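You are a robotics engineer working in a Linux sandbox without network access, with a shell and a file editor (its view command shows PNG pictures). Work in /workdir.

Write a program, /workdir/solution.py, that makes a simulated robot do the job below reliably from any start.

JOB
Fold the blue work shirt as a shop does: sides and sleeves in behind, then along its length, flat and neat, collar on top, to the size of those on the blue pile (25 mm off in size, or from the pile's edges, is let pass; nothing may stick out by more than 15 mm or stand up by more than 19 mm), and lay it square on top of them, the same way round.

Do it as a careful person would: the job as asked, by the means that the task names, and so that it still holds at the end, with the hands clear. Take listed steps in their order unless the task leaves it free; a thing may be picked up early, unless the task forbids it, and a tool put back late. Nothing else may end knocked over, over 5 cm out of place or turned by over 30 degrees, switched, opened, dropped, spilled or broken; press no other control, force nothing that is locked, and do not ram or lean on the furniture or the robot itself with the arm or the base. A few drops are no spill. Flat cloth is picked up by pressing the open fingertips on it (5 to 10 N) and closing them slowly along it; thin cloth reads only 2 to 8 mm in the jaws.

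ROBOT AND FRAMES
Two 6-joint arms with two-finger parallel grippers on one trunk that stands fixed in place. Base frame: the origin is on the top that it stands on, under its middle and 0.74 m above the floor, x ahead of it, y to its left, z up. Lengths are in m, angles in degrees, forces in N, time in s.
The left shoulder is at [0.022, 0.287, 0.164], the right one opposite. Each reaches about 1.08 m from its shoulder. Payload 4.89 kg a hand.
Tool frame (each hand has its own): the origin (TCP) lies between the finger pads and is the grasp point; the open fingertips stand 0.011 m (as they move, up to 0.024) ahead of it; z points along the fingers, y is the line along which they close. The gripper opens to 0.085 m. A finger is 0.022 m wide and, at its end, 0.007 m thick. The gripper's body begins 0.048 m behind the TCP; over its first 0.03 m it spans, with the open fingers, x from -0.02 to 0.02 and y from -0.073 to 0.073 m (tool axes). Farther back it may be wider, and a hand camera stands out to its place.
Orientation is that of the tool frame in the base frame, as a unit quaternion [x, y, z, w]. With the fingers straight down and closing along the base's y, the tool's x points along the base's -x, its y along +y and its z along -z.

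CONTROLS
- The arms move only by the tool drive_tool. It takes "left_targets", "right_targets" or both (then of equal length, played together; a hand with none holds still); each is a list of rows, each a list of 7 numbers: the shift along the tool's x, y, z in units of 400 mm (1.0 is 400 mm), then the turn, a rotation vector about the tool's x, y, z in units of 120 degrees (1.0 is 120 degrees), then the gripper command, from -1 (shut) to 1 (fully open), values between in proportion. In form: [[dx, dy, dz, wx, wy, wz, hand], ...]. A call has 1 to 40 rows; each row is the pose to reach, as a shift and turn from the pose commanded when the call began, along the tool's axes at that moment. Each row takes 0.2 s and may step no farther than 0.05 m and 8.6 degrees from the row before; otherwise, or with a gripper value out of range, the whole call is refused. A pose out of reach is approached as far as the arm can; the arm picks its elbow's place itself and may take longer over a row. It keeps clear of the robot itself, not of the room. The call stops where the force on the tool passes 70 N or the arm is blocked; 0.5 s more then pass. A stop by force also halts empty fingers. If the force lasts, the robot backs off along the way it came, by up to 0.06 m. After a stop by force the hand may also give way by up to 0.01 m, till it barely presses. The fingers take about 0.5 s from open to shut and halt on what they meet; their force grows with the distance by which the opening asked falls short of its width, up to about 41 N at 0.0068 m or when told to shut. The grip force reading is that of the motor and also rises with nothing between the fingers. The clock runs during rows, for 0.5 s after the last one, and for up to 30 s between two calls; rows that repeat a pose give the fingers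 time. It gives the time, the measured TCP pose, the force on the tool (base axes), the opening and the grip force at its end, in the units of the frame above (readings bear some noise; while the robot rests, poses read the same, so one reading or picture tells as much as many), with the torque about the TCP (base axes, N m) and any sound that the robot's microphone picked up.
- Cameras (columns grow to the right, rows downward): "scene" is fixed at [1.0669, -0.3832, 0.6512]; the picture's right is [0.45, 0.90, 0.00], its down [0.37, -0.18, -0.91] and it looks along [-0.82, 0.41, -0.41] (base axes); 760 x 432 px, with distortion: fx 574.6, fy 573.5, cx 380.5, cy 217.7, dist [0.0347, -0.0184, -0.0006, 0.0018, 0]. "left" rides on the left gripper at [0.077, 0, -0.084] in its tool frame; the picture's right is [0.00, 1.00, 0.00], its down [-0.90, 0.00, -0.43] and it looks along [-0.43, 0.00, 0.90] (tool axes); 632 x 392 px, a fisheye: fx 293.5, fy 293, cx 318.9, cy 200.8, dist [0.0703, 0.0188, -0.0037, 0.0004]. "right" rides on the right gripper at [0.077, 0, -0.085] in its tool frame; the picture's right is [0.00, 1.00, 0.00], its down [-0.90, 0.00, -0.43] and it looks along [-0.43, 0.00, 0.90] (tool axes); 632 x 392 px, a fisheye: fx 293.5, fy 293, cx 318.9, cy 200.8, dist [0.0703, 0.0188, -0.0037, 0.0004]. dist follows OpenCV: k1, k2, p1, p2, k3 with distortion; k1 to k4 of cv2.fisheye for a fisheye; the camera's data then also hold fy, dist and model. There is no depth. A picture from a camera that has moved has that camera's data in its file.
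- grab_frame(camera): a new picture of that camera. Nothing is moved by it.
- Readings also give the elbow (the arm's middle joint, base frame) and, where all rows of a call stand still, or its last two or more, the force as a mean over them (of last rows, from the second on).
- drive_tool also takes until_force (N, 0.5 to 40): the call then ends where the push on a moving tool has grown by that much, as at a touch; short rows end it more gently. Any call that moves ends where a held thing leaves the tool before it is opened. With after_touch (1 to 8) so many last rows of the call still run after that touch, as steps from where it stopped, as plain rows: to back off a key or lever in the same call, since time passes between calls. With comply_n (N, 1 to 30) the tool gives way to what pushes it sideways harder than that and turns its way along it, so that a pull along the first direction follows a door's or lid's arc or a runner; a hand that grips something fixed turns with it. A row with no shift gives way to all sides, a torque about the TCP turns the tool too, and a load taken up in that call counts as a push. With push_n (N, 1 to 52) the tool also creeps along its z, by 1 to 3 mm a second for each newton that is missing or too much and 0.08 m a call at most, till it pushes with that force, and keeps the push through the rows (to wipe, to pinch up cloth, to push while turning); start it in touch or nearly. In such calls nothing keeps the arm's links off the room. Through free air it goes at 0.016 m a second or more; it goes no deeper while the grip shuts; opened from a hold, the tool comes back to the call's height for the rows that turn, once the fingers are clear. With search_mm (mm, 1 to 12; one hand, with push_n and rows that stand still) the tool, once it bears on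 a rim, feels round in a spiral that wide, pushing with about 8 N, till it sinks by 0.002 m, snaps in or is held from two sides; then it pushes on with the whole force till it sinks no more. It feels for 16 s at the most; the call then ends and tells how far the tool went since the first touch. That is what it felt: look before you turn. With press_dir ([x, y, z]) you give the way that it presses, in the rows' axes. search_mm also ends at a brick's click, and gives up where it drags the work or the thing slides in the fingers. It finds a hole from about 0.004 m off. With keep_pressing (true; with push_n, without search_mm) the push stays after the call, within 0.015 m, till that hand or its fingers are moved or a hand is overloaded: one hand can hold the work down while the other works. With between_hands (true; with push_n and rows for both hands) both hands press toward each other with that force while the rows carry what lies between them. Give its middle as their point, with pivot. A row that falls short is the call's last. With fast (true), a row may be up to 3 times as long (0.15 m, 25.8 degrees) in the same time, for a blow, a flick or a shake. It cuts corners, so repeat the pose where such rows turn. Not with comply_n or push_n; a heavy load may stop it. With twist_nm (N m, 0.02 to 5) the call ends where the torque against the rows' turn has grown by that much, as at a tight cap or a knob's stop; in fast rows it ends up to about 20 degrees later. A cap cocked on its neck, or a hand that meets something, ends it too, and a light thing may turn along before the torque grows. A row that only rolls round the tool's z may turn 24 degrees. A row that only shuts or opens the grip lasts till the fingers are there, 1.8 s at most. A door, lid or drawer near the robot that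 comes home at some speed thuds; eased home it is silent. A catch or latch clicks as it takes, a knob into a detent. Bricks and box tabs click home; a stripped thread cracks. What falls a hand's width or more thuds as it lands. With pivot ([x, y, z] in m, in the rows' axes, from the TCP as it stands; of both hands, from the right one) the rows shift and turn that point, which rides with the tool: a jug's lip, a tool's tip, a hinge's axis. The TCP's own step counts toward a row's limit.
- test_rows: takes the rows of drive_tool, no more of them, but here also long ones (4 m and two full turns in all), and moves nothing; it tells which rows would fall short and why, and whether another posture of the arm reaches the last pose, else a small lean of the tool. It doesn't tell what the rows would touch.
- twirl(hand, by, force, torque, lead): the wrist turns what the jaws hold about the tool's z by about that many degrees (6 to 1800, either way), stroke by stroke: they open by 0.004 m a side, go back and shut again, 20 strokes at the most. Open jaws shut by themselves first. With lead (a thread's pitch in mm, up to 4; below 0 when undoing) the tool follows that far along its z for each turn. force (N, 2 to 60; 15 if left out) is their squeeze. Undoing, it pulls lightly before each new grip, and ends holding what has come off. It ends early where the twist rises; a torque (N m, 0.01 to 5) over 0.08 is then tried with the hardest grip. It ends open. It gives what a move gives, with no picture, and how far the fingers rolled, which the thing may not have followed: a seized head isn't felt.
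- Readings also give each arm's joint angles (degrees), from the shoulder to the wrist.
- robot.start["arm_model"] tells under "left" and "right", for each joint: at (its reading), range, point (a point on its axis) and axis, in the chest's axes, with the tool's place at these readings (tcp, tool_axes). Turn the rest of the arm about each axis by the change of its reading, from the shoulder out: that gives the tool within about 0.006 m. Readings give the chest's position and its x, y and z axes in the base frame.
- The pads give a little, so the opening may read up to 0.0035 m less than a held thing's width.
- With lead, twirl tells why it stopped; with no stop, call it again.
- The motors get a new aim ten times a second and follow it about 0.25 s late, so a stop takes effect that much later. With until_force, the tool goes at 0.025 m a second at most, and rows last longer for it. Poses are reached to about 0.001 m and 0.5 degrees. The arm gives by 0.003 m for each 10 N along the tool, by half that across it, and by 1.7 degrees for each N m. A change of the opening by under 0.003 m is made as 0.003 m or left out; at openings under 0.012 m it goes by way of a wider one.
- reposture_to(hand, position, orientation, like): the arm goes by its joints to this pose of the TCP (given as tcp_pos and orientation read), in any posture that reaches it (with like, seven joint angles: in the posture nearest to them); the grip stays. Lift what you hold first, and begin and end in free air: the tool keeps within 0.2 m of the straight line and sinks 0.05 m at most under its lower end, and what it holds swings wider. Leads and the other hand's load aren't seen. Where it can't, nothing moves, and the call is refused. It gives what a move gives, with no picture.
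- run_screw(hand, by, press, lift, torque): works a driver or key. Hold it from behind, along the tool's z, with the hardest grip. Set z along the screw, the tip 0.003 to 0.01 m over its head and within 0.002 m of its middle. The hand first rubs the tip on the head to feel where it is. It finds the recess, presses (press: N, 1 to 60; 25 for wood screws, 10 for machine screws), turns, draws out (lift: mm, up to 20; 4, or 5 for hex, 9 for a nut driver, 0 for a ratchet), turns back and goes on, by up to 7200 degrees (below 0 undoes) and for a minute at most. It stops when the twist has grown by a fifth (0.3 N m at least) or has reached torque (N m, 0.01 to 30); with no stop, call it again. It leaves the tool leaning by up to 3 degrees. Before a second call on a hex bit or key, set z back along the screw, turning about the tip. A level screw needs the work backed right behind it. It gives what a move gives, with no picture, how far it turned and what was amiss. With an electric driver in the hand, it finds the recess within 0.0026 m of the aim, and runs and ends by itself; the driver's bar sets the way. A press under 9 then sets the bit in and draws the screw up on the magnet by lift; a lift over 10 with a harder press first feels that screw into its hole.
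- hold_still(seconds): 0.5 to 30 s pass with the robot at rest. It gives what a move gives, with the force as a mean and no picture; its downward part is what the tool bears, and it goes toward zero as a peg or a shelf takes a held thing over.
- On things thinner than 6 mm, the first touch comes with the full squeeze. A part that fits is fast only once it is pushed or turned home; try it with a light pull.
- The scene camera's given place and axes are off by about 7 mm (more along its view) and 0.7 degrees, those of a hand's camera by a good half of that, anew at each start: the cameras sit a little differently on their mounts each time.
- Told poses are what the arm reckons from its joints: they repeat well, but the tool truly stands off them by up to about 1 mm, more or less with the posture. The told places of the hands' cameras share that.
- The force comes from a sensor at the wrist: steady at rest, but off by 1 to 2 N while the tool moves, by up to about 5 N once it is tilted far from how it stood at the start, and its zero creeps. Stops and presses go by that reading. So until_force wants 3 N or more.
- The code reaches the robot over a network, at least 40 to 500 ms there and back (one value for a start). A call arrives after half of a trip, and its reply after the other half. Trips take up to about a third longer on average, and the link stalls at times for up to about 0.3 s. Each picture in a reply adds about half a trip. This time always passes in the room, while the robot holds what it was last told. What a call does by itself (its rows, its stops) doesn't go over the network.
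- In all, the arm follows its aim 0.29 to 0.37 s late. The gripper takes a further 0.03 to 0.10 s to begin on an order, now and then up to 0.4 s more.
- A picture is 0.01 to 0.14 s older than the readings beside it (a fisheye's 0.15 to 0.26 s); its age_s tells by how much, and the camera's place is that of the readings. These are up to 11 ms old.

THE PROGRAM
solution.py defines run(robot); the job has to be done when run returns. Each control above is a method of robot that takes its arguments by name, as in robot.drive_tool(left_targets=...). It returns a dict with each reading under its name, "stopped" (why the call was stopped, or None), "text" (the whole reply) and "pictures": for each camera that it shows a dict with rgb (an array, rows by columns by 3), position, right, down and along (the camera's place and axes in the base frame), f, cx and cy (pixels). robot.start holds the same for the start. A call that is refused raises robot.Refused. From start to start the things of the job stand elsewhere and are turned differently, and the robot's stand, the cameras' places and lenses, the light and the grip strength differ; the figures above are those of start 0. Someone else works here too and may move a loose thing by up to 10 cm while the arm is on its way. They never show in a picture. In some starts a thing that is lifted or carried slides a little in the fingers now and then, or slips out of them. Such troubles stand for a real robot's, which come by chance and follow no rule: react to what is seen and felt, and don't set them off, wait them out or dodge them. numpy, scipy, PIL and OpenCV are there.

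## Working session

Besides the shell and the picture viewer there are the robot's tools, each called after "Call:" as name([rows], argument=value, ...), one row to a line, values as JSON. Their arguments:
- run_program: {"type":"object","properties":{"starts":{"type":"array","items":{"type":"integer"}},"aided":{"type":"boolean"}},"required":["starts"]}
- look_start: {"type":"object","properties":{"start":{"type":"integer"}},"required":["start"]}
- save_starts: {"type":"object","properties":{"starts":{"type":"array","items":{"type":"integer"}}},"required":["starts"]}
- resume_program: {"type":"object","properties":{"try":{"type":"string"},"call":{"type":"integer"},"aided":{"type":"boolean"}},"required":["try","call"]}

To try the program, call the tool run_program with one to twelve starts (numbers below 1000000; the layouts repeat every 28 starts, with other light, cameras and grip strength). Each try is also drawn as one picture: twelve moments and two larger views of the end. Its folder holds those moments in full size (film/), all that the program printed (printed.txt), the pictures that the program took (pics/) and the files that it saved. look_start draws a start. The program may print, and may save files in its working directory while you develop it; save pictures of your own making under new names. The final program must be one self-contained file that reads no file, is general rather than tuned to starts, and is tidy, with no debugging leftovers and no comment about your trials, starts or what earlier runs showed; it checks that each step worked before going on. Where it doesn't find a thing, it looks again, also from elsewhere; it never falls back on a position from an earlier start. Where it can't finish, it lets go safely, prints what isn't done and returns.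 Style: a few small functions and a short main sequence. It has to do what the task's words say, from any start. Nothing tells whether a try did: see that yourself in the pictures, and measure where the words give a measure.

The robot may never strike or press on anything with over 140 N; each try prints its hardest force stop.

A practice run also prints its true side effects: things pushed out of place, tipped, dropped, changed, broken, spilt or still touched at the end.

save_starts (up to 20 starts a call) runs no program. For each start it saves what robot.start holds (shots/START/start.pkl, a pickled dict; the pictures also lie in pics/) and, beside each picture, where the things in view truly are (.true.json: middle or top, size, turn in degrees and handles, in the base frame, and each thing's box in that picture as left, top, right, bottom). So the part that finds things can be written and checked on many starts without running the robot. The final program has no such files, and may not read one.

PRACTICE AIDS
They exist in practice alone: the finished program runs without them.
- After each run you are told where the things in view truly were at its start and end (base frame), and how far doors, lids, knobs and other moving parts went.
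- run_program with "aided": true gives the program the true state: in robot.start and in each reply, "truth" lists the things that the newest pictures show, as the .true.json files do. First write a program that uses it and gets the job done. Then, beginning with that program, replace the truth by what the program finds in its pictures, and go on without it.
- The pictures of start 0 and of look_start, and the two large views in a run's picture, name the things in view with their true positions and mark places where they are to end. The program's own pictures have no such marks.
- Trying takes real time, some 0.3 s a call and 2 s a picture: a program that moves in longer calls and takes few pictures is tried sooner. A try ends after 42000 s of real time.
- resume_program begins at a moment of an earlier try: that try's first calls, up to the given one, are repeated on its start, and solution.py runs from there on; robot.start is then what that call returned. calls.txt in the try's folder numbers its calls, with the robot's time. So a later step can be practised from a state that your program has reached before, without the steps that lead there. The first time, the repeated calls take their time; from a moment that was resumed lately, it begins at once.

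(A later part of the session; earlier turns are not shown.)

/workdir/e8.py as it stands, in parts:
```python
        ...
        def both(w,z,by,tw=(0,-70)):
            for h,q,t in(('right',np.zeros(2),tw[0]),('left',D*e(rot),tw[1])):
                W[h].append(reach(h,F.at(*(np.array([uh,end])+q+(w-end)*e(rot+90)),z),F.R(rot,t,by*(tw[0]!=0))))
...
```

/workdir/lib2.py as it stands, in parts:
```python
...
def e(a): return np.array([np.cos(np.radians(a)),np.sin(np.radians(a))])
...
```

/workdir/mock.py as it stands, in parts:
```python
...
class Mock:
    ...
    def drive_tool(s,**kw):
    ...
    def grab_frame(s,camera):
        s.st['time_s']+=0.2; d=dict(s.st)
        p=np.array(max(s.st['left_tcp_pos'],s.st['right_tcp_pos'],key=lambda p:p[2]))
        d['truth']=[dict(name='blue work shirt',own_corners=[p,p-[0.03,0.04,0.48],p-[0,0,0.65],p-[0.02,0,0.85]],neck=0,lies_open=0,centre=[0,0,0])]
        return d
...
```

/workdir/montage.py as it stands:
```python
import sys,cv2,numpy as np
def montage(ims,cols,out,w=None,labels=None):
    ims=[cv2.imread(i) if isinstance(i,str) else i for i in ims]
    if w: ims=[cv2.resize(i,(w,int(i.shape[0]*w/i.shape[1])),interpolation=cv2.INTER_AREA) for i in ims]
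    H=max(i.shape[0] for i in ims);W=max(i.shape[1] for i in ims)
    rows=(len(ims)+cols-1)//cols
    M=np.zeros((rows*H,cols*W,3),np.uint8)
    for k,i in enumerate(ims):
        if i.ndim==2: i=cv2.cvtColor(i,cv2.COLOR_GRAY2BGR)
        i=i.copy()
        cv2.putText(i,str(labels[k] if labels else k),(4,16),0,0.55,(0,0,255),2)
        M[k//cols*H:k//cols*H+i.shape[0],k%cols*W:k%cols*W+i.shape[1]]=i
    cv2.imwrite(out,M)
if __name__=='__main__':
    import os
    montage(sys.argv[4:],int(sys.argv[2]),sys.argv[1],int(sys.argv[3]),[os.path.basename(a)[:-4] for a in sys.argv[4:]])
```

```bash
cd /workdir; cat > core.py <<'E'
"""Fold the blue work shirt and lay it on the blue pile.

The work is done in the table's frame: u runs along the front edge toward the
robot's left, w from that edge inward, z up. A hand's place is its fingertips'.
"""
from collections import namedtuple

import cv2
import numpy as np
from scipy.spatial.transform import Rotation

HANDS = ("left", "right")
SIDE = {"left": 1, "right": -1}
OTHER = {"left": "right", "right": "left"}
OPEN, SHUT = 0.085, 0.0

# Parts of the flat shirt's outline as (from the hem, across), cloth on their left.
HEM_CORNER = [(0.0, -0.05), (0.0, -0.215), (0.2, -0.22)]
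SLEEVE = [(0.395, -0.245), (0.37, -0.284), (0.487, -0.366), (0.59, -0.2), (0.625, -0.125)]
NECK = [(0.575, -0.225), (0.59, -0.2), (0.645, -0.08), (0.628, -0.045), (0.625, 0.0),
        (0.628, 0.045), (0.645, 0.08), (0.617, 0.14)]
FOLDED = (0.286, 0.372)

CELL = 0.003
GRID = np.stack(np.meshgrid(np.arange(-0.6, 1.3, CELL), np.arange(-0.1, 0.6, CELL), indexing="ij"), -1)

ATTEMPTS = 3
SIDE_PINCH, LENGTH_PINCH = 0.06, 0.075
TURN_W, TURN_Z, END_W, IRON_Z, RISE = 0.42, 0.24, 0.05, 0.29, 0.0

Pile = namedtuple("Pile", "centre angle width length")


class Trouble(Exception):
    """A step did not work."""


def way(angle):
    return np.array([np.cos(np.radians(angle)), np.sin(np.radians(angle))])


def bearing(vector):
    return np.degrees(np.arctan2(vector[1], vector[0]))


def offset(origin, angle, along, across=0.0):
    """The point(s) so far along the direction `angle` from origin, and so far to its left."""
    return origin + np.multiply.outer(along, way(angle)) + np.multiply.outer(across, way(angle + 90))


def at(point, z):
    return np.array([point[0], point[1], z])


def leaning(lean, toward):
    return Rotation.from_rotvec(np.radians(lean) * at(way(toward - 90), 0))


def fingers(yaw, lean=0, toward=None):
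    """Fingers down and closing across `yaw`, then leant to point toward a direction."""
    upright = Rotation.from_euler("z", yaw, degrees=True) * Rotation.from_quat([0, 1, 0, 0])
    return leaning(lean, yaw if toward is None else toward) * upright


def to_tips(turn, opening):
    """From the TCP to the fingertips."""
    ahead = np.interp(opening, [0.017, 0.034, 0.051, 0.068, 0.085], [0.024, 0.0232, 0.0209, 0.0166, 0.011])
    return turn.apply([0, 0, ahead])


class Rig:
    """The two arms and their cameras, seen from the table's frame."""

    def __init__(self, robot):
        self.robot, self.state = robot, robot.start
        self.pose = {hand: (None, None, OPEN) for hand in HANDS}
        self.white = {}
        self.use_frame(0.0, np.zeros(3))

    def use_frame(self, angle, origin):
        self.angle, self.origin = angle, origin
        self.into = Rotation.from_euler("z", -angle, degrees=True)
        for hand in HANDS:
            self.pose[hand] = self.measured(hand)

    def local(self, point):
        return self.into.apply(np.asarray(point) - self.origin)

    def tips(self, hand):
        return self.pose[hand][0]

    def holds(self, hand):
        return self.pose[hand][2] == SHUT and 0.0007 < self.state[hand + "_gripper_width"] < 0.03

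    def measured(self, hand):
        turn = self.into * Rotation.from_quat(self.state[hand + "_orientation"])
        opening = self.pose[hand][2]
        return self.local(self.state[hand + "_tcp_pos"]) + to_tips(turn, opening), turn, opening

    def within_reach(self, hand, tips, turn):
        """Lean the tool away from its shoulder as far as the arm's length asks for."""
        shoulder = self.local([0.06, 0.42 * SIDE[hand], 0.164])
        for _ in range(45):
            axis = turn.apply([0, 0, 1])
            wrist = tips - 0.266 * axis - shoulder
            swing = np.degrees(np.arcsin(min(1, 0.134 / np.hypot(*wrist[:2]))))
            sideways = at(way(bearing(wrist) + SIDE[hand] * swing + 90), 0)
            link = np.cross(axis, sideways)
            wrist -= 0.1 * link / np.linalg.norm(link) + (wrist @ sideways) * sideways
            if np.linalg.norm(wrist) < 0.80:
                break
            turn = leaning(2, bearing(tips - shoulder)) * turn
        return turn

    def move(self, step=0.049, rest=0, options=None, **ways):
        """Take the hands through waypoints (tips, turn, opening); what is None or left out stays."""
        paths = {hand: [self.pose[hand]] for hand in ways}
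        for leg, points in enumerate(zip(*ways.values())):
            legs, count = {}, 1
            for hand, point in zip(ways, points):
                old = paths[hand][-1]
                tips, turn, opening = (o if n is None else n for o, n in zip(old, (*point, None, None, None)))
                tips = np.array(tips, float)
                turn = self.within_reach(hand, tips, turn)
                spin = (old[1].inv() * turn).as_rotvec()
                shift = np.linalg.norm(tips - old[0]) + 0.024 * np.linalg.norm(spin) + 0.16 * abs(opening - old[2])
                count = max(count, shift / (step[leg] if np.ndim(step) else step), np.linalg.norm(spin) / 0.145)
                legs[hand] = old, tips - old[0], spin, opening
            for hand, (old, shift, spin, opening) in legs.items():
                paths[hand] += [(old[0] + t * shift, old[1] * Rotation.from_rotvec(t * spin), opening)
                                for t in np.linspace(0, 1, int(np.ceil(count)) + 1)[1:]]
        self.play({hand: path[1:] + path[-1:] * rest for hand, path in paths.items()}, **(options or {}))

    def play(self, paths, **options):
        """Send poses as rows, in as few calls as may be, and see that they were reached."""
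        while all(paths.values()):
            rows = {hand: [self.row(hand, pose) for pose in path[:40]] for hand, path in paths.items()}
            far = [i for hand in rows for i, row in enumerate(rows[hand]) if np.linalg.norm(row[3:6]) > 1.4]
            count = min(far + [len(part) for part in rows.values()])
            self.state = self.robot.drive_tool(**{hand + "_targets": rows[hand][:count] for hand in rows}, **options)
            for hand in paths:
                self.pose[hand] = paths[hand][count - 1]
            off = max(np.linalg.norm(self.measured(hand)[0] - self.tips(hand)) for hand in paths)
            if options or self.state["stopped"] or off > 0.015:
                for hand in paths:
                    self.pose[hand] = self.measured(hand)
                if not options:
                    raise Trouble(self.state["stopped"] or "a move fell short")
            paths = {hand: path[count:] for hand, path in paths.items()}

    def row(self, hand, pose):
        (here, facing, before), (tips, turn, opening) = self.pose[hand], pose
        shift = facing.inv().apply(tips - to_tips(turn, opening) - here + to_tips(facing, before))
        spin = (facing.inv() * turn).as_rotvec(degrees=True)
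        return [*map(float, shift / 0.4), *map(float, spin / 120), float(2 * opening / OPEN - 1)]

    def look(self, hand):
        return self.localise(hand, self.robot.grab_frame(camera=hand)["pictures"][hand])

    def localise(self, hand, shot):
        """A hand camera's picture, with the table's white and the shirt's blue made out."""
        picture = Picture(shot, self.local(shot["position"]),
                          self.into.apply([shot[axis] for axis in ("right", "down", "along")]))
        rgb = picture.rgb
        if hand not in self.white:
            top = rgb[(rgb.min(2) > 0.6 * np.percentile(rgb[..., 1], 95)) & (rgb[..., 0] > 0.8 * rgb[..., 2])]
            self.white[hand] = np.median(top, 0)
        red, green, blue = np.moveaxis(rgb / self.white[hand], 2, 0)
        hue = (green - red) / np.maximum(blue - red, 0.01)
        picture.cloth = (red < 0.75 * blue) & (blue > 0.16) & (hue > 0.29) & (hue < 0.53)
        picture.floor = (green > 1.1 * red) & (green > 1.05 * blue) & (green < 0.6)
        picture.table = (red > 0.8 * blue) & (red > 0.55)
        return picture


class Picture:
    """A fisheye picture with its camera's place and axes."""

    def __init__(self, shot, position, axes):
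        self.rgb = cv2.GaussianBlur(np.asarray(shot["rgb"], np.float32), (0, 0), 0.7)
        self.position, self.axes = position, axes
        self.lens = np.array([[shot["f"], 0, shot["cx"]], [0, shot["fy"], shot["cy"]], [0, 0, 1.0]])
        self.dist = np.array(shot["dist"], float)

    def sample(self, mask, points, z):
        """For an array of (u, w) at height z: 1 in the mask, -1 outside it, 0 out of view."""
        seen = (np.dstack([points, np.full(points.shape[:2], z)]) - self.position) @ self.axes.T
        radius = np.hypot(seen[..., 0], seen[..., 1]) + 1e-9
        angle = np.arctan2(radius, seen[..., 2])
        scale = angle * np.polyval([*self.dist[::-1], 1], np.minimum(angle, 1.3) ** 2) / radius
        pixels = (seen[..., :2] * scale[..., None] * np.diag(self.lens)[:2] + self.lens[:2, 2]).astype(np.float32)
        return cv2.remap(mask.astype(np.float32) * 2 - 1, pixels[..., 0], pixels[..., 1], cv2.INTER_LINEAR)

    def rays(self, mask):
        pixels = np.argwhere(mask)[:, None, ::-1].astype(float)
        flat = cv2.fisheye.undistortPoints(pixels, self.lens, self.dist)[:, 0]
        rays = np.column_stack([flat, np.ones(len(flat))]) @ self.axes
        return rays / np.linalg.norm(rays, axis=1, keepdims=True)


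# Finding things

def largest(mask):
    mask = cv2.morphologyEx(mask.astype(np.uint8), cv2.MORPH_OPEN, np.ones((3, 3), np.uint8))
    count, labels, stats, _ = cv2.connectedComponentsWithStats(mask)
    return labels == (1 + np.argmax(stats[1:, cv2.CC_STAT_AREA]) if count > 1 else -1)


def find_edge(pictures):
    """The table's front edge as the angle and origin of a frame, from base-frame pictures."""
    grid = np.stack(np.meshgrid(np.arange(0.1, 1.0, CELL), np.arange(-0.5, 0.6, CELL), indexing="ij"), -1)
    points = []
    for picture in pictures:
        table, floor = (cv2.blur(picture.sample(mask, grid, 0), (5, 5)) for mask in (picture.table, picture.floor))
        points += list(grid[(table > -0.5) & (floor > -0.5)])
    points = np.reshape(points, (-1, 2))
    votes = [np.histogram(points @ way(angle - 90), 100, (0, 1))[0] for angle in range(180)]
    angle, distance = np.unravel_index(np.argmax(votes), (180, 100))
    points = points[abs(points @ way(angle - 90) - (distance + 0.5) / 100) < 0.012]
    if len(points) < 150:
        return None
    along = np.linalg.svd(points - points.mean(0), full_matrices=False)[2][0]
    angle = bearing(along) % 180
    return angle, at(way(angle - 90) * (points.mean(0) @ way(angle - 90)), 0)


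def top_view(picture, z=0.004, pile=None):
    """Where cloth lies on GRID (1) and where not (-1); the pile's place is left open (0)."""
    view = picture.sample(picture.cloth, GRID, z)
    if pile:
        along, across = ((GRID - pile.centre) @ way(pile.angle + turn) for turn in (0, 90))
        beside = (abs(along) < pile.width / 2 + 0.008) & (abs(across) < pile.length / 2 + 0.008)
        view[beside | (along > 0) & (abs(across) < pile.length / 2 + 0.03)] = 0
    return view


def match(view, outline, angles):
    """Fit an outline to a top view: the fit (1 at best), its origin and its angle."""
    outline = np.array(outline)
    middle = outline.mean(0)
    band = np.array([(*offset(a - middle, bearing(b - a), along, depth), np.sign(depth))
                     for a, b in zip(outline, outline[1:])
                     for along in np.arange(0, np.linalg.norm(b - a), CELL)
                     for depth in (-0.012, -0.007, -0.002, 0.002, 0.007, 0.012)])
    half = int(np.hypot(band[:, 0], band[:, 1]).max() / CELL) + 2
    fits = []
    for angle in angles:
        kernel = np.zeros((2 * half + 1, 2 * half + 1), np.float32)
        cells = np.round(offset(0, angle, band[:, 0], band[:, 1]) / CELL).astype(int) + half
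        np.add.at(kernel, tuple(cells.T), band[:, 2] / len(band))
        fit = cv2.filter2D(view, -1, kernel, borderType=cv2.BORDER_CONSTANT)
        best = np.unravel_index(np.argmax(fit), fit.shape)
        fits.append((float(fit[best]), offset(GRID[best], angle, *-middle), angle))
    return max(fits, key=lambda found: found[0])


def find_pile(picture):
    view = np.minimum(top_view(picture), top_view(picture, 0.04))
    box = np.array([(-1, -1), (1, -1), (1, 1), (-1, 1), (-1, -1)]) * np.array(FOLDED) / 2
    fit, centre, angle = match(view, box, range(-30, 31, 3))
    if fit < 0.4:
        return None
    near = GRID[view > 0]
    near = near[(abs((near - centre) @ np.array([way(angle), way(angle + 90)]).T) < box[2] + 0.02).all(1)]
    angles = angle + np.arange(-4, 4.1, 0.5)
    angle = angles[np.argmin([np.ptp(np.percentile(near @ way(a), [1, 99])) for a in angles])]
    (u0, u1), (w0, w1) = (np.percentile(near @ way(angle + turn), [0.3, 99.7]) for turn in (0, 90))
    return Pile(offset(0, angle, (u0 + u1) / 2, (w0 + w1) / 2), angle, u1 - u0 + CELL, w1 - w0 + CELL)


def find_heap(picture, pile):
    """Where to take hold of the loose shirt, and whether it is heaped up there."""
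    shirt = largest((top_view(picture, 0.045, pile) > 0) & (GRID[..., 1] > 0))
    area = shirt.sum() * CELL ** 2
    if area < 0.015:
        return None
    if area < 0.075:
        return GRID[shirt].mean(0), True
    depth = cv2.distanceTransform(shirt.astype(np.uint8), cv2.DIST_L2, 5) * CELL
    inside = GRID[depth > min(0.05, 0.8 * depth.max())]
    return inside[np.argmin(inside[:, 0])], False


def find_tip(picture, holder):
    """The ray to the lowest tip of what hangs from the place `holder`."""
    near = picture.cloth.copy()
    if not near.any():
        return None
    rays, gap = picture.rays(near), (holder - picture.position)[:2]
    flat = np.hypot(rays[:, 0], rays[:, 1])
    height = picture.position[2] + np.linalg.norm(gap) * rays[:, 2] / flat
    aside = rays[:, :2] @ way(bearing(gap) + 90) / flat * np.linalg.norm(gap)
    near[picture.cloth] = (abs(aside) < 0.17) & (height > 0.12) & (rays[:, :2] @ gap > 0)
    shirt = largest(near)[picture.cloth]
    if shirt.sum() < 300:
        return None
    ray = rays[shirt & (height < height[shirt].min() + 0.012)].mean(0)
    return ray / np.linalg.norm(ray)


def meeting(*lines):
    """The point nearest to some lines, each given by a point and a unit direction."""
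    across = [np.eye(3) - np.outer(direction, direction) for _, direction in lines]
    return np.linalg.solve(sum(across), sum(m @ point for m, (point, _) in zip(across, lines)))


def find_shoulder(picture, pile):
    """The shoulder seam of the sleeve that lies open toward the edge, and the shirt's direction."""
    fit, origin, angle = match(top_view(picture, pile=pile), SLEEVE, range(-80, -9, 3))
    return (offset(origin, angle, 0.568, -0.195), angle) if fit > 0.55 else None


def find_fold_line(picture, pile):
    """Hem and shoulder end of the outer side's fold line, and whether the print lies up."""
    view = top_view(picture, pile=pile)
    hem_fit, *hem = match(view, HEM_CORNER, range(-21, 22, 3))
    neck_fit, *neck = match(view, NECK, range(-21, 22, 3))
    ends = offset(*hem, 0.022, -pile.width / 2), offset(*neck, 0.585, -pile.width / 2)
    if min(hem_fit, neck_fit) < 0.5 or abs(np.linalg.norm(ends[1] - ends[0]) - 0.56) > 0.04:
        return None
    chest = offset(*neck, *np.meshgrid(np.arange(0.38, 0.49, CELL), np.arange(-0.09, 0.03, CELL)))
    return ends, (picture.sample(picture.table, chest, 0.004) > 0).mean() > 0.03


def find_strip(picture, pile):
    """The shirt lying along u: the u of its cross-sections, their outer and their inner w."""
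    shirt = largest(top_view(picture, 0.008, pile) > 0)
    rows = np.flatnonzero(shirt.any(1))
    if len(rows) * CELL < 0.5:
        return None
    w = GRID[0, :, 1]
    return GRID[rows, 0, 0], w[shirt[rows].argmax(1)], w[::-1][shirt[rows, ::-1].argmax(1)]


def seek(rig, what, find, u=0.5, w=0.3):
    """Look down on the table with the left hand, from other places too, till find(picture) answers."""
    for du, dw in ((0, 0), (-0.08, -0.08), (0.08, 0.05)):
        rig.move(left=[((u + du, w + dw, 0.54), fingers(-90, -3), OPEN)])
        found = find(rig.look("left"))
        if found is not None:
            return found
    raise Trouble(f"{what} was not found")


# Handling cloth

def pinch(rig, places, opening):
    """Press the open fingertips on the cloth and shut them. places: hand -> (point, turn)."""
    rig.move(step=[0.049, 0.04, 0.012], **{
        hand: [(at(point, 0.08), turn, opening), (at(point, 0.02),), (at(point, 0.005),)]
        for hand, (point, turn) in places.items()})
    paths = {}
    for hand in places:
        tips, turn, _ = rig.pose[hand]
        tcp = tips - to_tips(turn, opening)
        paths[hand] = [(tcp + to_tips(turn, part * opening), turn, part * opening) for part in (1, 1, 0.7, 0.4, 0)]
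    rig.play(paths, push_n=7)
    if not all(rig.holds(hand) for hand in places):
        raise Trouble("a pinch came up empty")


def rest_pose(hand):
    return ((0.5, 0.3, 0.54), fingers(-90, -3), OPEN) if hand == "left" else ((0.05, 0.08, 0.35), fingers(0), OPEN)


def release(rig, hands=HANDS):
    """Open a little, draw the fingers back off the cloth and go out of the way."""
    ways = {}
    for hand in hands:
        tips, turn, _ = rig.pose[hand]
        back = tips - 0.06 * turn.apply([0, 0, 1])
        ways[hand] = [(tips + (0, 0, 0.004), None, 0.03), (), (back,), (back + (0, 0, 0.13),), rest_pose(hand)]
    rig.move(step=[0.049, 0.049, 0.025, 0.049, 0.049], **ways)


def carry(rig, u, span, path, step=0.04):
    """Carry the line that both hands hold, along u, through (w, z, lean of the fingers inward)."""
    rig.move(step=step, rest=1,
             right=[((u, w, z), fingers(0, lean, 90)) for w, z, lean in path],
             left=[((u + span, w, z), fingers(0, min(lean, 30), 90)) for w, z, lean in path])
    if not all(rig.holds(hand) for hand in HANDS):
        raise Trouble("the shirt slipped out")


def hang(rig, u, span, height):
    """Lift what both hands hold till it hangs in front of the edge, and draw it taut."""
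    rig.move(**{hand: [(rig.tips(hand) + (0, 0, 0.1),)] for hand in HANDS})
    carry(rig, u + 0.02, span - 0.02, [(0.08, 0.38, 0), (-0.04, height, 0)], 0.049)
    rig.move(step=0.005, options={"until_force": 3}, right=[(rig.tips("right") - (0.08, 0, 0),)])
    return rig.tips("left")[0] - rig.tips("right")[0]


# The steps

def survey(rig):
    """Find the table's front edge and take its frame."""
    for x in (0.45, 0.35, 0.55):
        rig.move(left=[((x, 0.3, 0.58), fingers(0, -15), OPEN)], right=[((x, -0.18, 0.58), fingers(0, -15), OPEN)])
        edge = find_edge([rig.look(hand) for hand in HANDS])
        if edge:
            rig.use_frame(*edge)
            return rig.move(right=[rest_pose("right")], left=[rest_pose("left")])
    raise Trouble("the table's edge was not found")


def slide_pile(rig, pile, u, angle):
    """Push the pile along the table with the left hand's fingertips; gives where it then lies."""
    for _ in range(2):
        distance = u - pile.centre[0]
        if abs(distance) < 0.015:
            break
        angle_to = pile.angle + np.clip(angle - pile.angle, -60 * abs(distance), 60 * abs(distance))
        back = 180 if distance < 0 else 0
        reach = pile.width / 2 + 0.012
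        start = offset(pile.centre, pile.angle - back, -reach - 0.03)
        end, clear = (offset(pile.centre + (distance, 0), angle_to - back, -reach - gap) for gap in (0, 0.03))
        rig.move(step=[0.049, 0.04, 0.02, 0.02, 0.049], left=[
            (at(start, 0.2), fingers(pile.angle - back, 15), OPEN), (at(start, 0.012),),
            (at(end, 0.012), fingers(angle_to - back, 15)), (at(clear, 0.02),), (at(clear, 0.2),)])
        pile = seek(rig, "the pile", find_pile, min(u, 0.75))
    if abs(u - pile.centre[0]) > 0.03:
        raise Trouble("the pile did not slide")
    return pile


def feel_top(rig, pile):
    """The pile's height, by touch."""
    rig.move(left=[(at(pile.centre, 0.2), fingers(-45), 0.04), (at(pile.centre, 0.1),)])
    rig.move(step=0.005, options={"until_force": 3}, left=[(at(pile.centre, 0.005),)])
    top = rig.tips("left")[2]
    rig.move(left=[(at(pile.centre, 0.2),)])
    return top


def aloft(rig, hand):
    """Waypoints that hold the shirt up at full length between the arms."""
    place = rig.local([0.40, 0.07, 0])
    yaw = -50 * SIDE[hand] - rig.angle
    return [(at(place, 0.68), fingers(yaw, 50)), (at(place, 1.0), fingers(yaw, 95))]


def watching(rig, hand, z):
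    yaw = -135 * SIDE[hand] - rig.angle
    return at(offset(rig.local([0.40, 0.07, 0])[:2], yaw, -0.26), z), fingers(yaw, 60), OPEN


def pick_up(rig, pile, hand):
    """Take the loose shirt wherever it lies and hold it aloft."""
    for deep in (False, True, True):
        place, heaped = seek(rig, "the shirt", lambda picture: find_heap(picture, pile), 0.36)
        turn = fingers(bearing(place - rig.local([0.06, 0.42 * SIDE[hand], 0])[:2]))
        above = {hand: [(at(place, 0.2), turn, 0.045)]}
        rig.move(**{**{OTHER[hand]: [watching(rig, OTHER[hand], 0.45)]}, **above})
        try:
            if heaped and not deep:
                rig.move(rest=2, **{hand: [(at(place, 0.078),), (at(place, 0.075), None, SHUT)]})
            else:
                pinch(rig, {hand: (place, turn)}, 0.05)
        except Trouble:
            pass
        rig.move(**{hand: [(at(place, 0.22),)]})
        if rig.holds(hand):
            return rig.move(rest=3, **{hand: aloft(rig, hand)})
        rig.move(**{hand: [rest_pose(hand)]})
    raise Trouble("the shirt could not be picked up")


def take_tip(rig, hand):
    """Take the lowest tip of the shirt that the other hand holds aloft; gives its length."""
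    holder = rig.tips(OTHER[hand])
    yaw = -87 * SIDE[hand] - rig.angle
    forward = at(way(yaw), 0)
    for _ in range(3):
        lines, tip = [], None
        for second in (False, True):
            if second:
                rig.move(rest=1, **{hand: [(tip - 0.14 * forward, fingers(yaw, 60), OPEN)]})
            picture = rig.look(hand)
            ray = find_tip(picture, holder)
            if ray is None:
                raise Trouble("the hanging shirt was not found")
            lines.append((picture.position, ray))
            tip = meeting(*lines) if second else meeting(*lines, (holder, np.array([0, 0, 1])))
        tip = tip + (0, 0, 0.004)
        rig.move(step=[0.04, 0.02, 0.01], rest=2, **{hand: [
            (tip - 0.04 * forward,), (tip + 0.015 * forward,), (tip + 0.028 * forward - (0, 0, 0.005), None, SHUT)]})
        if rig.holds(hand):
            return np.linalg.norm(rig.tips(hand) - holder)
        rig.move(rest=2, **{hand: [(tip - 0.14 * forward, None, OPEN), watching(rig, hand, tip[2])]})
    raise Trouble("the shirt's lowest tip could not be taken")


def hand_over(rig, hand, length):
    """The other hand lets go, and this one holds the shirt aloft."""
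    other, side = OTHER[hand], SIDE[hand]
    here, there = (rig.local([0.42, 0.07 + side * y, 0]) for y in (0.12, 0.12 - 0.8 * length))
    yaw = -45 * side - rig.angle
    other_yaw = 40 * side - rig.angle
    z = rig.tips(hand)[2]
    rig.move(rest=2, **{
        hand: [(at(here, z),), (at(here, 0.55), fingers(yaw, 5)), (), (), *aloft(rig, hand)],
        other: [(at(0.3 * here + 0.7 * there, z + 0.6 * length), fingers(other_yaw, 70)),
                (at(there, 0.55), fingers(other_yaw, 30)), (None, None, OPEN), (),
                (rig.local([0.56, -0.33 * side + 0.07, 0.5]), fingers(85 * side - rig.angle, 45)),
                watching(rig, other, 0.33)]})


def find_diagonal(rig, pile, first):
    """Regrasp the lowest tip till the hands hold a sleeve's end and the hem corner farthest from it."""
    pick_up(rig, pile, first)
    hand = OTHER[first]
    for _ in range(6):
        length = take_tip(rig, hand)
        if hand == "right" and length > 0.66:
            return length
        hand_over(rig, hand, length)
        hand = OTHER[hand]
    raise Trouble("the shirt's corners were not found")


def spread(rig, pile, length):
    """From the diagonal, take the shoulder over the held hem corner and lay the shirt out flat."""
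    path = [(0.03, 0.5, 25), (0.07, 0.42, 15), (0.31, 0.2, 0), (0.35, 0.08, 0)]
    rig.move(step=0.045,
             right=[((0.25, 0.08, 0.41), fingers(20, 55))] + [((0.15, w, z), fingers(0, lean)) for w, z, lean in path],
             left=[((0.62, 0.14, 0.79), fingers(-70, 70))]
             + [((0.165 + length, w, z), fingers(-70, 8 + 1.4 * lean, -45)) for w, z, lean in path])
    rig.move(left=[(None, None, OPEN), (), ((0.82, 0.32, 0.28),)])
    shoulder, angle = seek(rig, "the shoulder", lambda picture: find_shoulder(picture, pile))
    pinch(rig, {"left": (shoulder, fingers(angle))}, 0.05)
    lay_out(rig, hang(rig, 0.13, 0.53, 0.52))


def lay_out(rig, span):
    """Draw the hanging shirt over the edge onto the table and leave it there."""
    carry(rig, 0.13, span, [(0.0, 0.48, 0), (0.38, 0.09, 0), (0.44, 0.015, 10)])
    release(rig)


def fold_sides(rig, pile):
    """Lift the shirt by one fold line, lay the other side down, and the body back over both."""
    ends, face_up = seek(rig, "the flat shirt", lambda picture: find_fold_line(picture, pile))
    turn = fingers(bearing(ends[1] - ends[0]))
    if not face_up:
        raise Trouble("the shirt lies face down")
    pinch(rig, {"right": (ends[0], turn), "left": (ends[1], turn)}, SIDE_PINCH)
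    span = hang(rig, 0.06, np.linalg.norm(ends[1] - ends[0]), 0.5)
    carry(rig, 0.06, span, [(-0.04, IRON_Z, 0), (0.2, (IRON_Z + TURN_Z) / 2, 30), (TURN_W, TURN_Z, 48)])
    carry(rig, 0.06, span, [(TURN_W - 0.03, 0.2 + RISE, 48), (TURN_W - 0.12, 0.19 + RISE, 45),
                            (END_W + 0.04, 0.035, 35), (END_W, 0.014, 35)], 0.03)
    release(rig)


def fold_onto_pile(rig, pile, strip, top):
    """Lift the strip by its cross fold, so that the hem hangs behind, and lay it on the pile."""
    u, outer, inner = strip
    fold = u[-1] - pile.length + 0.005
    body = (u > u[0] + 0.05) & (u < u[-1] - 0.08)
    slope = np.polyfit(u[body], (outer + inner)[body] / 2, 1)[0]
    near = abs(u - fold) < 0.04
    middle = np.array([fold, (outer + inner)[near].mean() / 2])
    angle, half = bearing((1, slope)), (inner - outer)[near].mean() / 2 - 0.016

    def hold(centre, collar, z, lean=0, duck=0):
        """Both hands on the fold, its middle at centre, the collar toward the direction given."""
        return {hand: (at(offset(centre, collar, 0, -SIDE[hand] * half), z),
                       leaning(duck * (hand == "right"), 0) * fingers(collar - 90, lean, collar))
                for hand in HANDS}

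    def follow(holds, **how):
        rig.move(**how, **{hand: [poses[hand] for poses in holds] for hand in HANDS})
        if not all(rig.holds(hand) for hand in HANDS):
            raise Trouble("the shirt slipped out")

    follow_above = hold(middle, angle, 0.12)
    rig.move(left=[((0.5, 0.1, 0.4), fingers(-90)), follow_above["left"]],
             right=[((0.1, 0.28, 0.2), fingers(-45)), follow_above["right"]])
    pinch(rig, hold(middle, angle, 0), LENGTH_PINCH)
    collar = pile.angle + 90
    start, end = (offset(pile.centre, collar, along) for along in (pile.length / 2 + 0.03, 0.035 - pile.length / 2))
    follow([hold(middle, angle, 0.12), hold(middle, angle, top + 0.36, duck=50),
            hold((middle + start) / 2, collar - 20, top + 0.36, duck=45), hold(start, collar, top + 0.36, duck=40),
            hold(start, collar, top + 0.31, duck=35)], step=0.035, rest=1)
    follow([hold(offset(start, collar, -0.06), collar, top + 0.3, duck=35),
            hold(offset(end, collar, 0.04), collar, top + 0.05, 20, 10), hold(end, collar, top + 0.018, 30, 10)],
           step=0.025, rest=1)
    release(rig)


def let_go(rig):
    """Put down whatever is held in the middle of the table, and clear the hands."""
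    rig.move(**{hand: [(at(rig.tips(hand), max(rig.tips(hand)[2], 0.15)),)] for hand in HANDS})
    holding = [hand for hand in HANDS if rig.pose[hand][2] == SHUT]
    rig.move(**{hand: [((0.35 + 0.17 * SIDE[hand], 0.3, 0.3), fingers(-20 - 25 * SIDE[hand]))
                       if hand in holding else rest_pose(hand)] for hand in HANDS})
    if holding:
        rig.move(**{hand: [(at(rig.tips(hand), 0.06),), (None, None, OPEN), (), (), rest_pose(hand)] for hand in holding})


def fold(rig, pile):
    pile = slide_pile(rig, pile, 0.92, 0)
    spread(rig, pile, find_diagonal(rig, pile, "right"))
    fold_sides(rig, pile)
    strip = seek(rig, "the strip", lambda picture: find_strip(picture, pile))
    pile = slide_pile(rig, pile, strip[0][-1] + 0.015 + pile.width / 2, 0)
    fold_onto_pile(rig, pile, strip, feel_top(rig, pile))


def run(robot):
    rig = Rig(robot)
    survey(rig)
    home = seek(rig, "the pile", find_pile, 0.62)
    try:
        fold(rig, home)
    except Trouble as why:
        print("Not done:", why)
        let_go(rig)
        return
    slide_pile(rig, seek(rig, "the pile", find_pile, 0.75), home.centre[0], home.angle)
E
cat > vt.py <<'E'
# vision test helpers
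import core, pickle, numpy as np, cv2, glob, time
from core import *
from montage import montage
def mkrig(angle=45,d=0.44):
    class R: start={h+k:v for h in HANDS for k,v in(('_orientation',[0,1,0,0]),('_tcp_pos',[0,0,0]))}
    g=Rig(R); g.use_frame(angle,at(way(angle-90)*d,0)); return g
def load(g,f):
    p=pickle.load(open(f,'rb')); pic=g.localise('left' if 'left' in f else 'right',p); pic.truth=p.get('truth'); return pic
def draw(pic,z=0.004,u0=-0.1,u1=1.15,res=0.002,w0=-0.1,w1=0.6):
    G=np.stack(np.meshgrid(np.arange(u0,u1,res),np.arange(w1,w0,-res)),-1)
    im=np.dstack([(pic.sample(pic.rgb[...,k]/255,G,z)+1)*127.5 for k in(2,1,0)]).astype(np.uint8).copy()
    f=lambda p:(int(round((p[0]-u0)/res)),int(round((w1-p[1])/res)))
    return im,f
def poly(im,f,outline,origin,angle,c=(0,0,255)):
    o=np.array(outline); cv2.polylines(im,[np.array([f(p) for p in offset(origin,angle,o[:,0],o[:,1])])],False,c,1)
E
python3 - <<'E'
from vt import *
D={}
for s in range(12):
    g=mkrig(0,0); t=time.process_time(); e=find_edge([load(g,f'runs/005_start{s}/a_{h}.pkl') for h in HANDS]); g.use_frame(*e)
    pic=load(g,f'runs/005_start{s}/a_left.pkl'); t1=time.process_time(); p=find_pile(pic); t2=time.process_time(); hp=find_heap(pic,p)
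    T=[t for t in pic.truth if t['name'].startswith('folded')]; S=[t for t in pic.truth if t['name'].startswith('blue work')]
    print(s,round(e[0],2),round(np.linalg.norm(e[1]),4),np.round(np.hstack(p),3),'true',[(np.round(g.local(t['centre'])[:2],3),t['yaw']) for t in T[-1:]],'heap',np.round(hp[0],3),hp[1],np.round(g.local(S[0]['centre'])[:2],3),round(t1-t,2),round(t2-t1,2))
E
```

```text
Traceback (most recent call last):
  File "<stdin>", line 7, in <module>
TypeError: arrays to stack must be passed as a "sequence" type such as list or tuple.
```

```bash
cd /workdir; python3 - <<'E'
from vt import *
ims=[]
for s in range(4):
    g=mkrig(0,0); t=time.process_time(); e=find_edge([load(g,f'runs/005_start{s}/a_{h}.pkl') for h in HANDS]); g.use_frame(*e); print(e,g.white)
    pic=load(g,f'runs/005_start{s}/a_left.pkl'); im,f=draw(pic); ims.append(im)
    view=np.minimum(top_view(pic),top_view(pic,0.04)); ims.append(cv2.cvtColor(((view.T[::-1]+1)*127).astype(np.uint8),cv2.COLOR_GRAY2BGR))
    box = np.array([(-1, -1), (1, -1), (1, 1), (-1, 1), (-1, -1)]) * np.array(FOLDED) / 2
    print(match(view,box,range(-30,31,3)))
montage(ims,2,'v/a.png')
E
```

```text
(np.float64(45.293757424190325), array([ 0.28298948, -0.28010247,  0.        ])) {'left': array([196.45938, 200.66765, 211.57623], dtype=float32), 'right': array([159.3787 , 173.51988, 188.34055], dtype=float32)}
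(0.38428249955177307, array([0.59399741, 0.24633467]), 15)
(np.float64(45.33823351187753), array([ 0.31502536, -0.31132777,  0.        ])) {'left': array([210.36671, 209.5598 , 205.18158], dtype=float32), 'right': array([195.74995, 192.8475 , 185.79529], dtype=float32)}
(0.3977035880088806, array([0.65024071, 0.23633337]), 12)
(np.float64(45.206044767959526), array([ 0.32146259, -0.3191588 ,  0.        ])) {'left': array([203.01875, 203.61475, 198.14102], dtype=float32), 'right': array([207.94832, 209.18275, 205.21733], dtype=float32)}
(0.37255486845970154, array([0.8075077 , 0.24465221]), -3)
(np.float64(45.250862578006455), array([ 0.31929343, -0.31650962,  0.        ])) {'left': array([203.34741, 199.28725, 188.11853], dtype=float32), 'right': array([172.21118, 178.94745, 176.51245], dtype=float32)}
(0.3900124132633209, array([0.59661391, 0.22964583]), 3)
```

View /workdir/v/a.png

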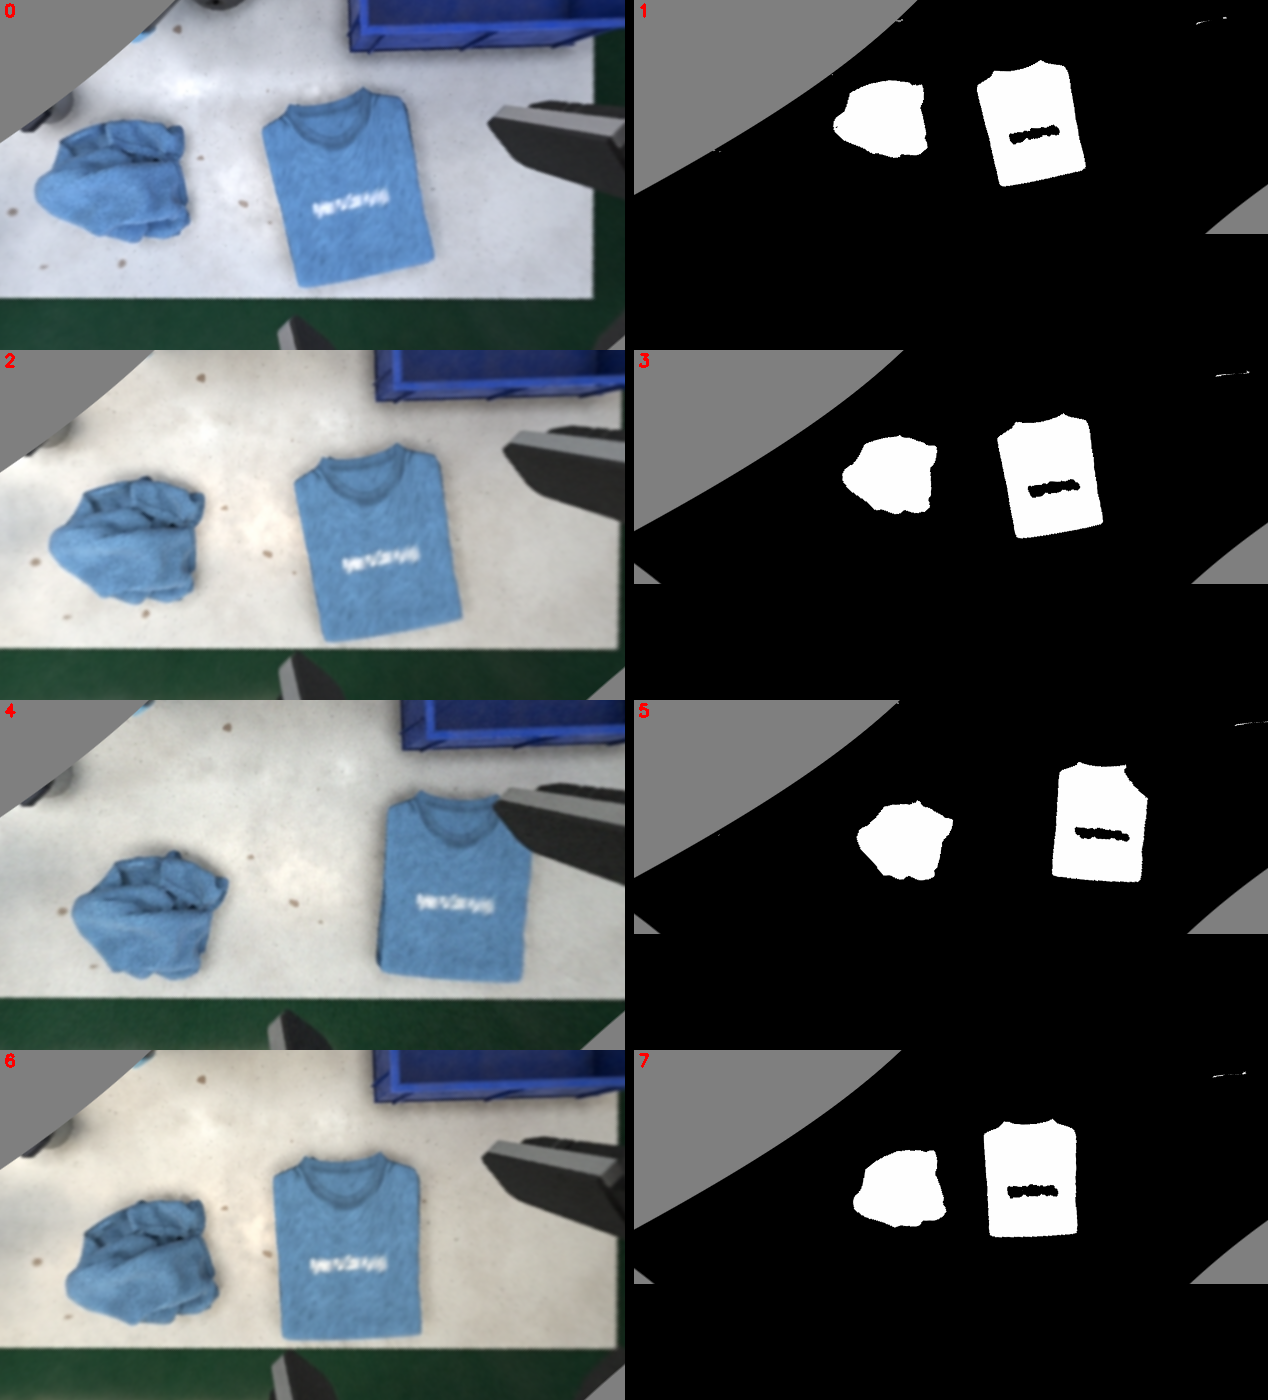

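```bash
cd /workdir; python3 - <<'E'
from vt import *
ims=[]
for s in range(12):
    g=mkrig(0,0); e=find_edge([load(g,f'runs/005_start{s}/a_{h}.pkl') for h in HANDS]); g.use_frame(*e)
    pic=load(g,f'runs/005_start{s}/a_left.pkl')
    import json
    T=[t for t in json.load(open(f'shots/{s}/pics/000_scene.true.json'))['things']+pic.truth if t['name'].startswith('folded')]
    if not T: continue
    t=max(T,key=lambda t:t['centre'][2]); 
    if s<2: print(T)
    c=g.local(t['centre'])[:2]; a=(t['yaw']-g.angle+45)%90-45
    G=offset(c,a,*np.meshgrid(np.arange(-.2,.2,.001),np.arange(.22,-.22,-.001)))
    im=np.dstack([(pic.sample(pic.rgb[...,k]/255,G,0.039)+1)*127.5 for k in(2,1,0)]).astype(np.uint8).copy()
    m=np.minimum(pic.sample(pic.cloth,G,0.039),pic.sample(pic.cloth,G,0.0))>0
    cv2.rectangle(im,(200-143,220-186),(200+143,220+186),(0,0,255)); im[cv2.Canny(m.astype(np.uint8)*255,1,2)>0]=(0,255,255); ims.append(im)
montage(ims,5,'v/a.png')
E
```

```text
[{'name': 'folded blue work shirt', 'centre': [0.539, 0.302, 0.029], 'size': [0.286, 0.372, 0.02], 'yaw': 58.0, 'tilt': 0, 'foot_top_z': [0.02, 0.039], 'box': [515, 313, 732, 438]}, {'name': 'folded blue work shirt', 'centre': [0.537, 0.307, 0.009], 'size': [0.286, 0.372, 0.02], 'yaw': 55.0, 'tilt': 0, 'foot_top_z': [-0.004, 0.022], 'box': [528, 394, 537, 436]}]
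[{'name': 'folded blue work shirt', 'centre': [0.622, 0.302, 0.029], 'size': [0.286, 0.372, 0.02], 'yaw': 55.0, 'tilt': 0, 'foot_top_z': [0.02, 0.039], 'box': [581, 349, 768, 438]}, {'name': 'folded blue work shirt', 'centre': [0.618, 0.305, 0.009], 'size': [0.286, 0.372, 0.02], 'yaw': 53.0, 'tilt': 0, 'foot_top_z': [-0.004, 0.022]}]
```

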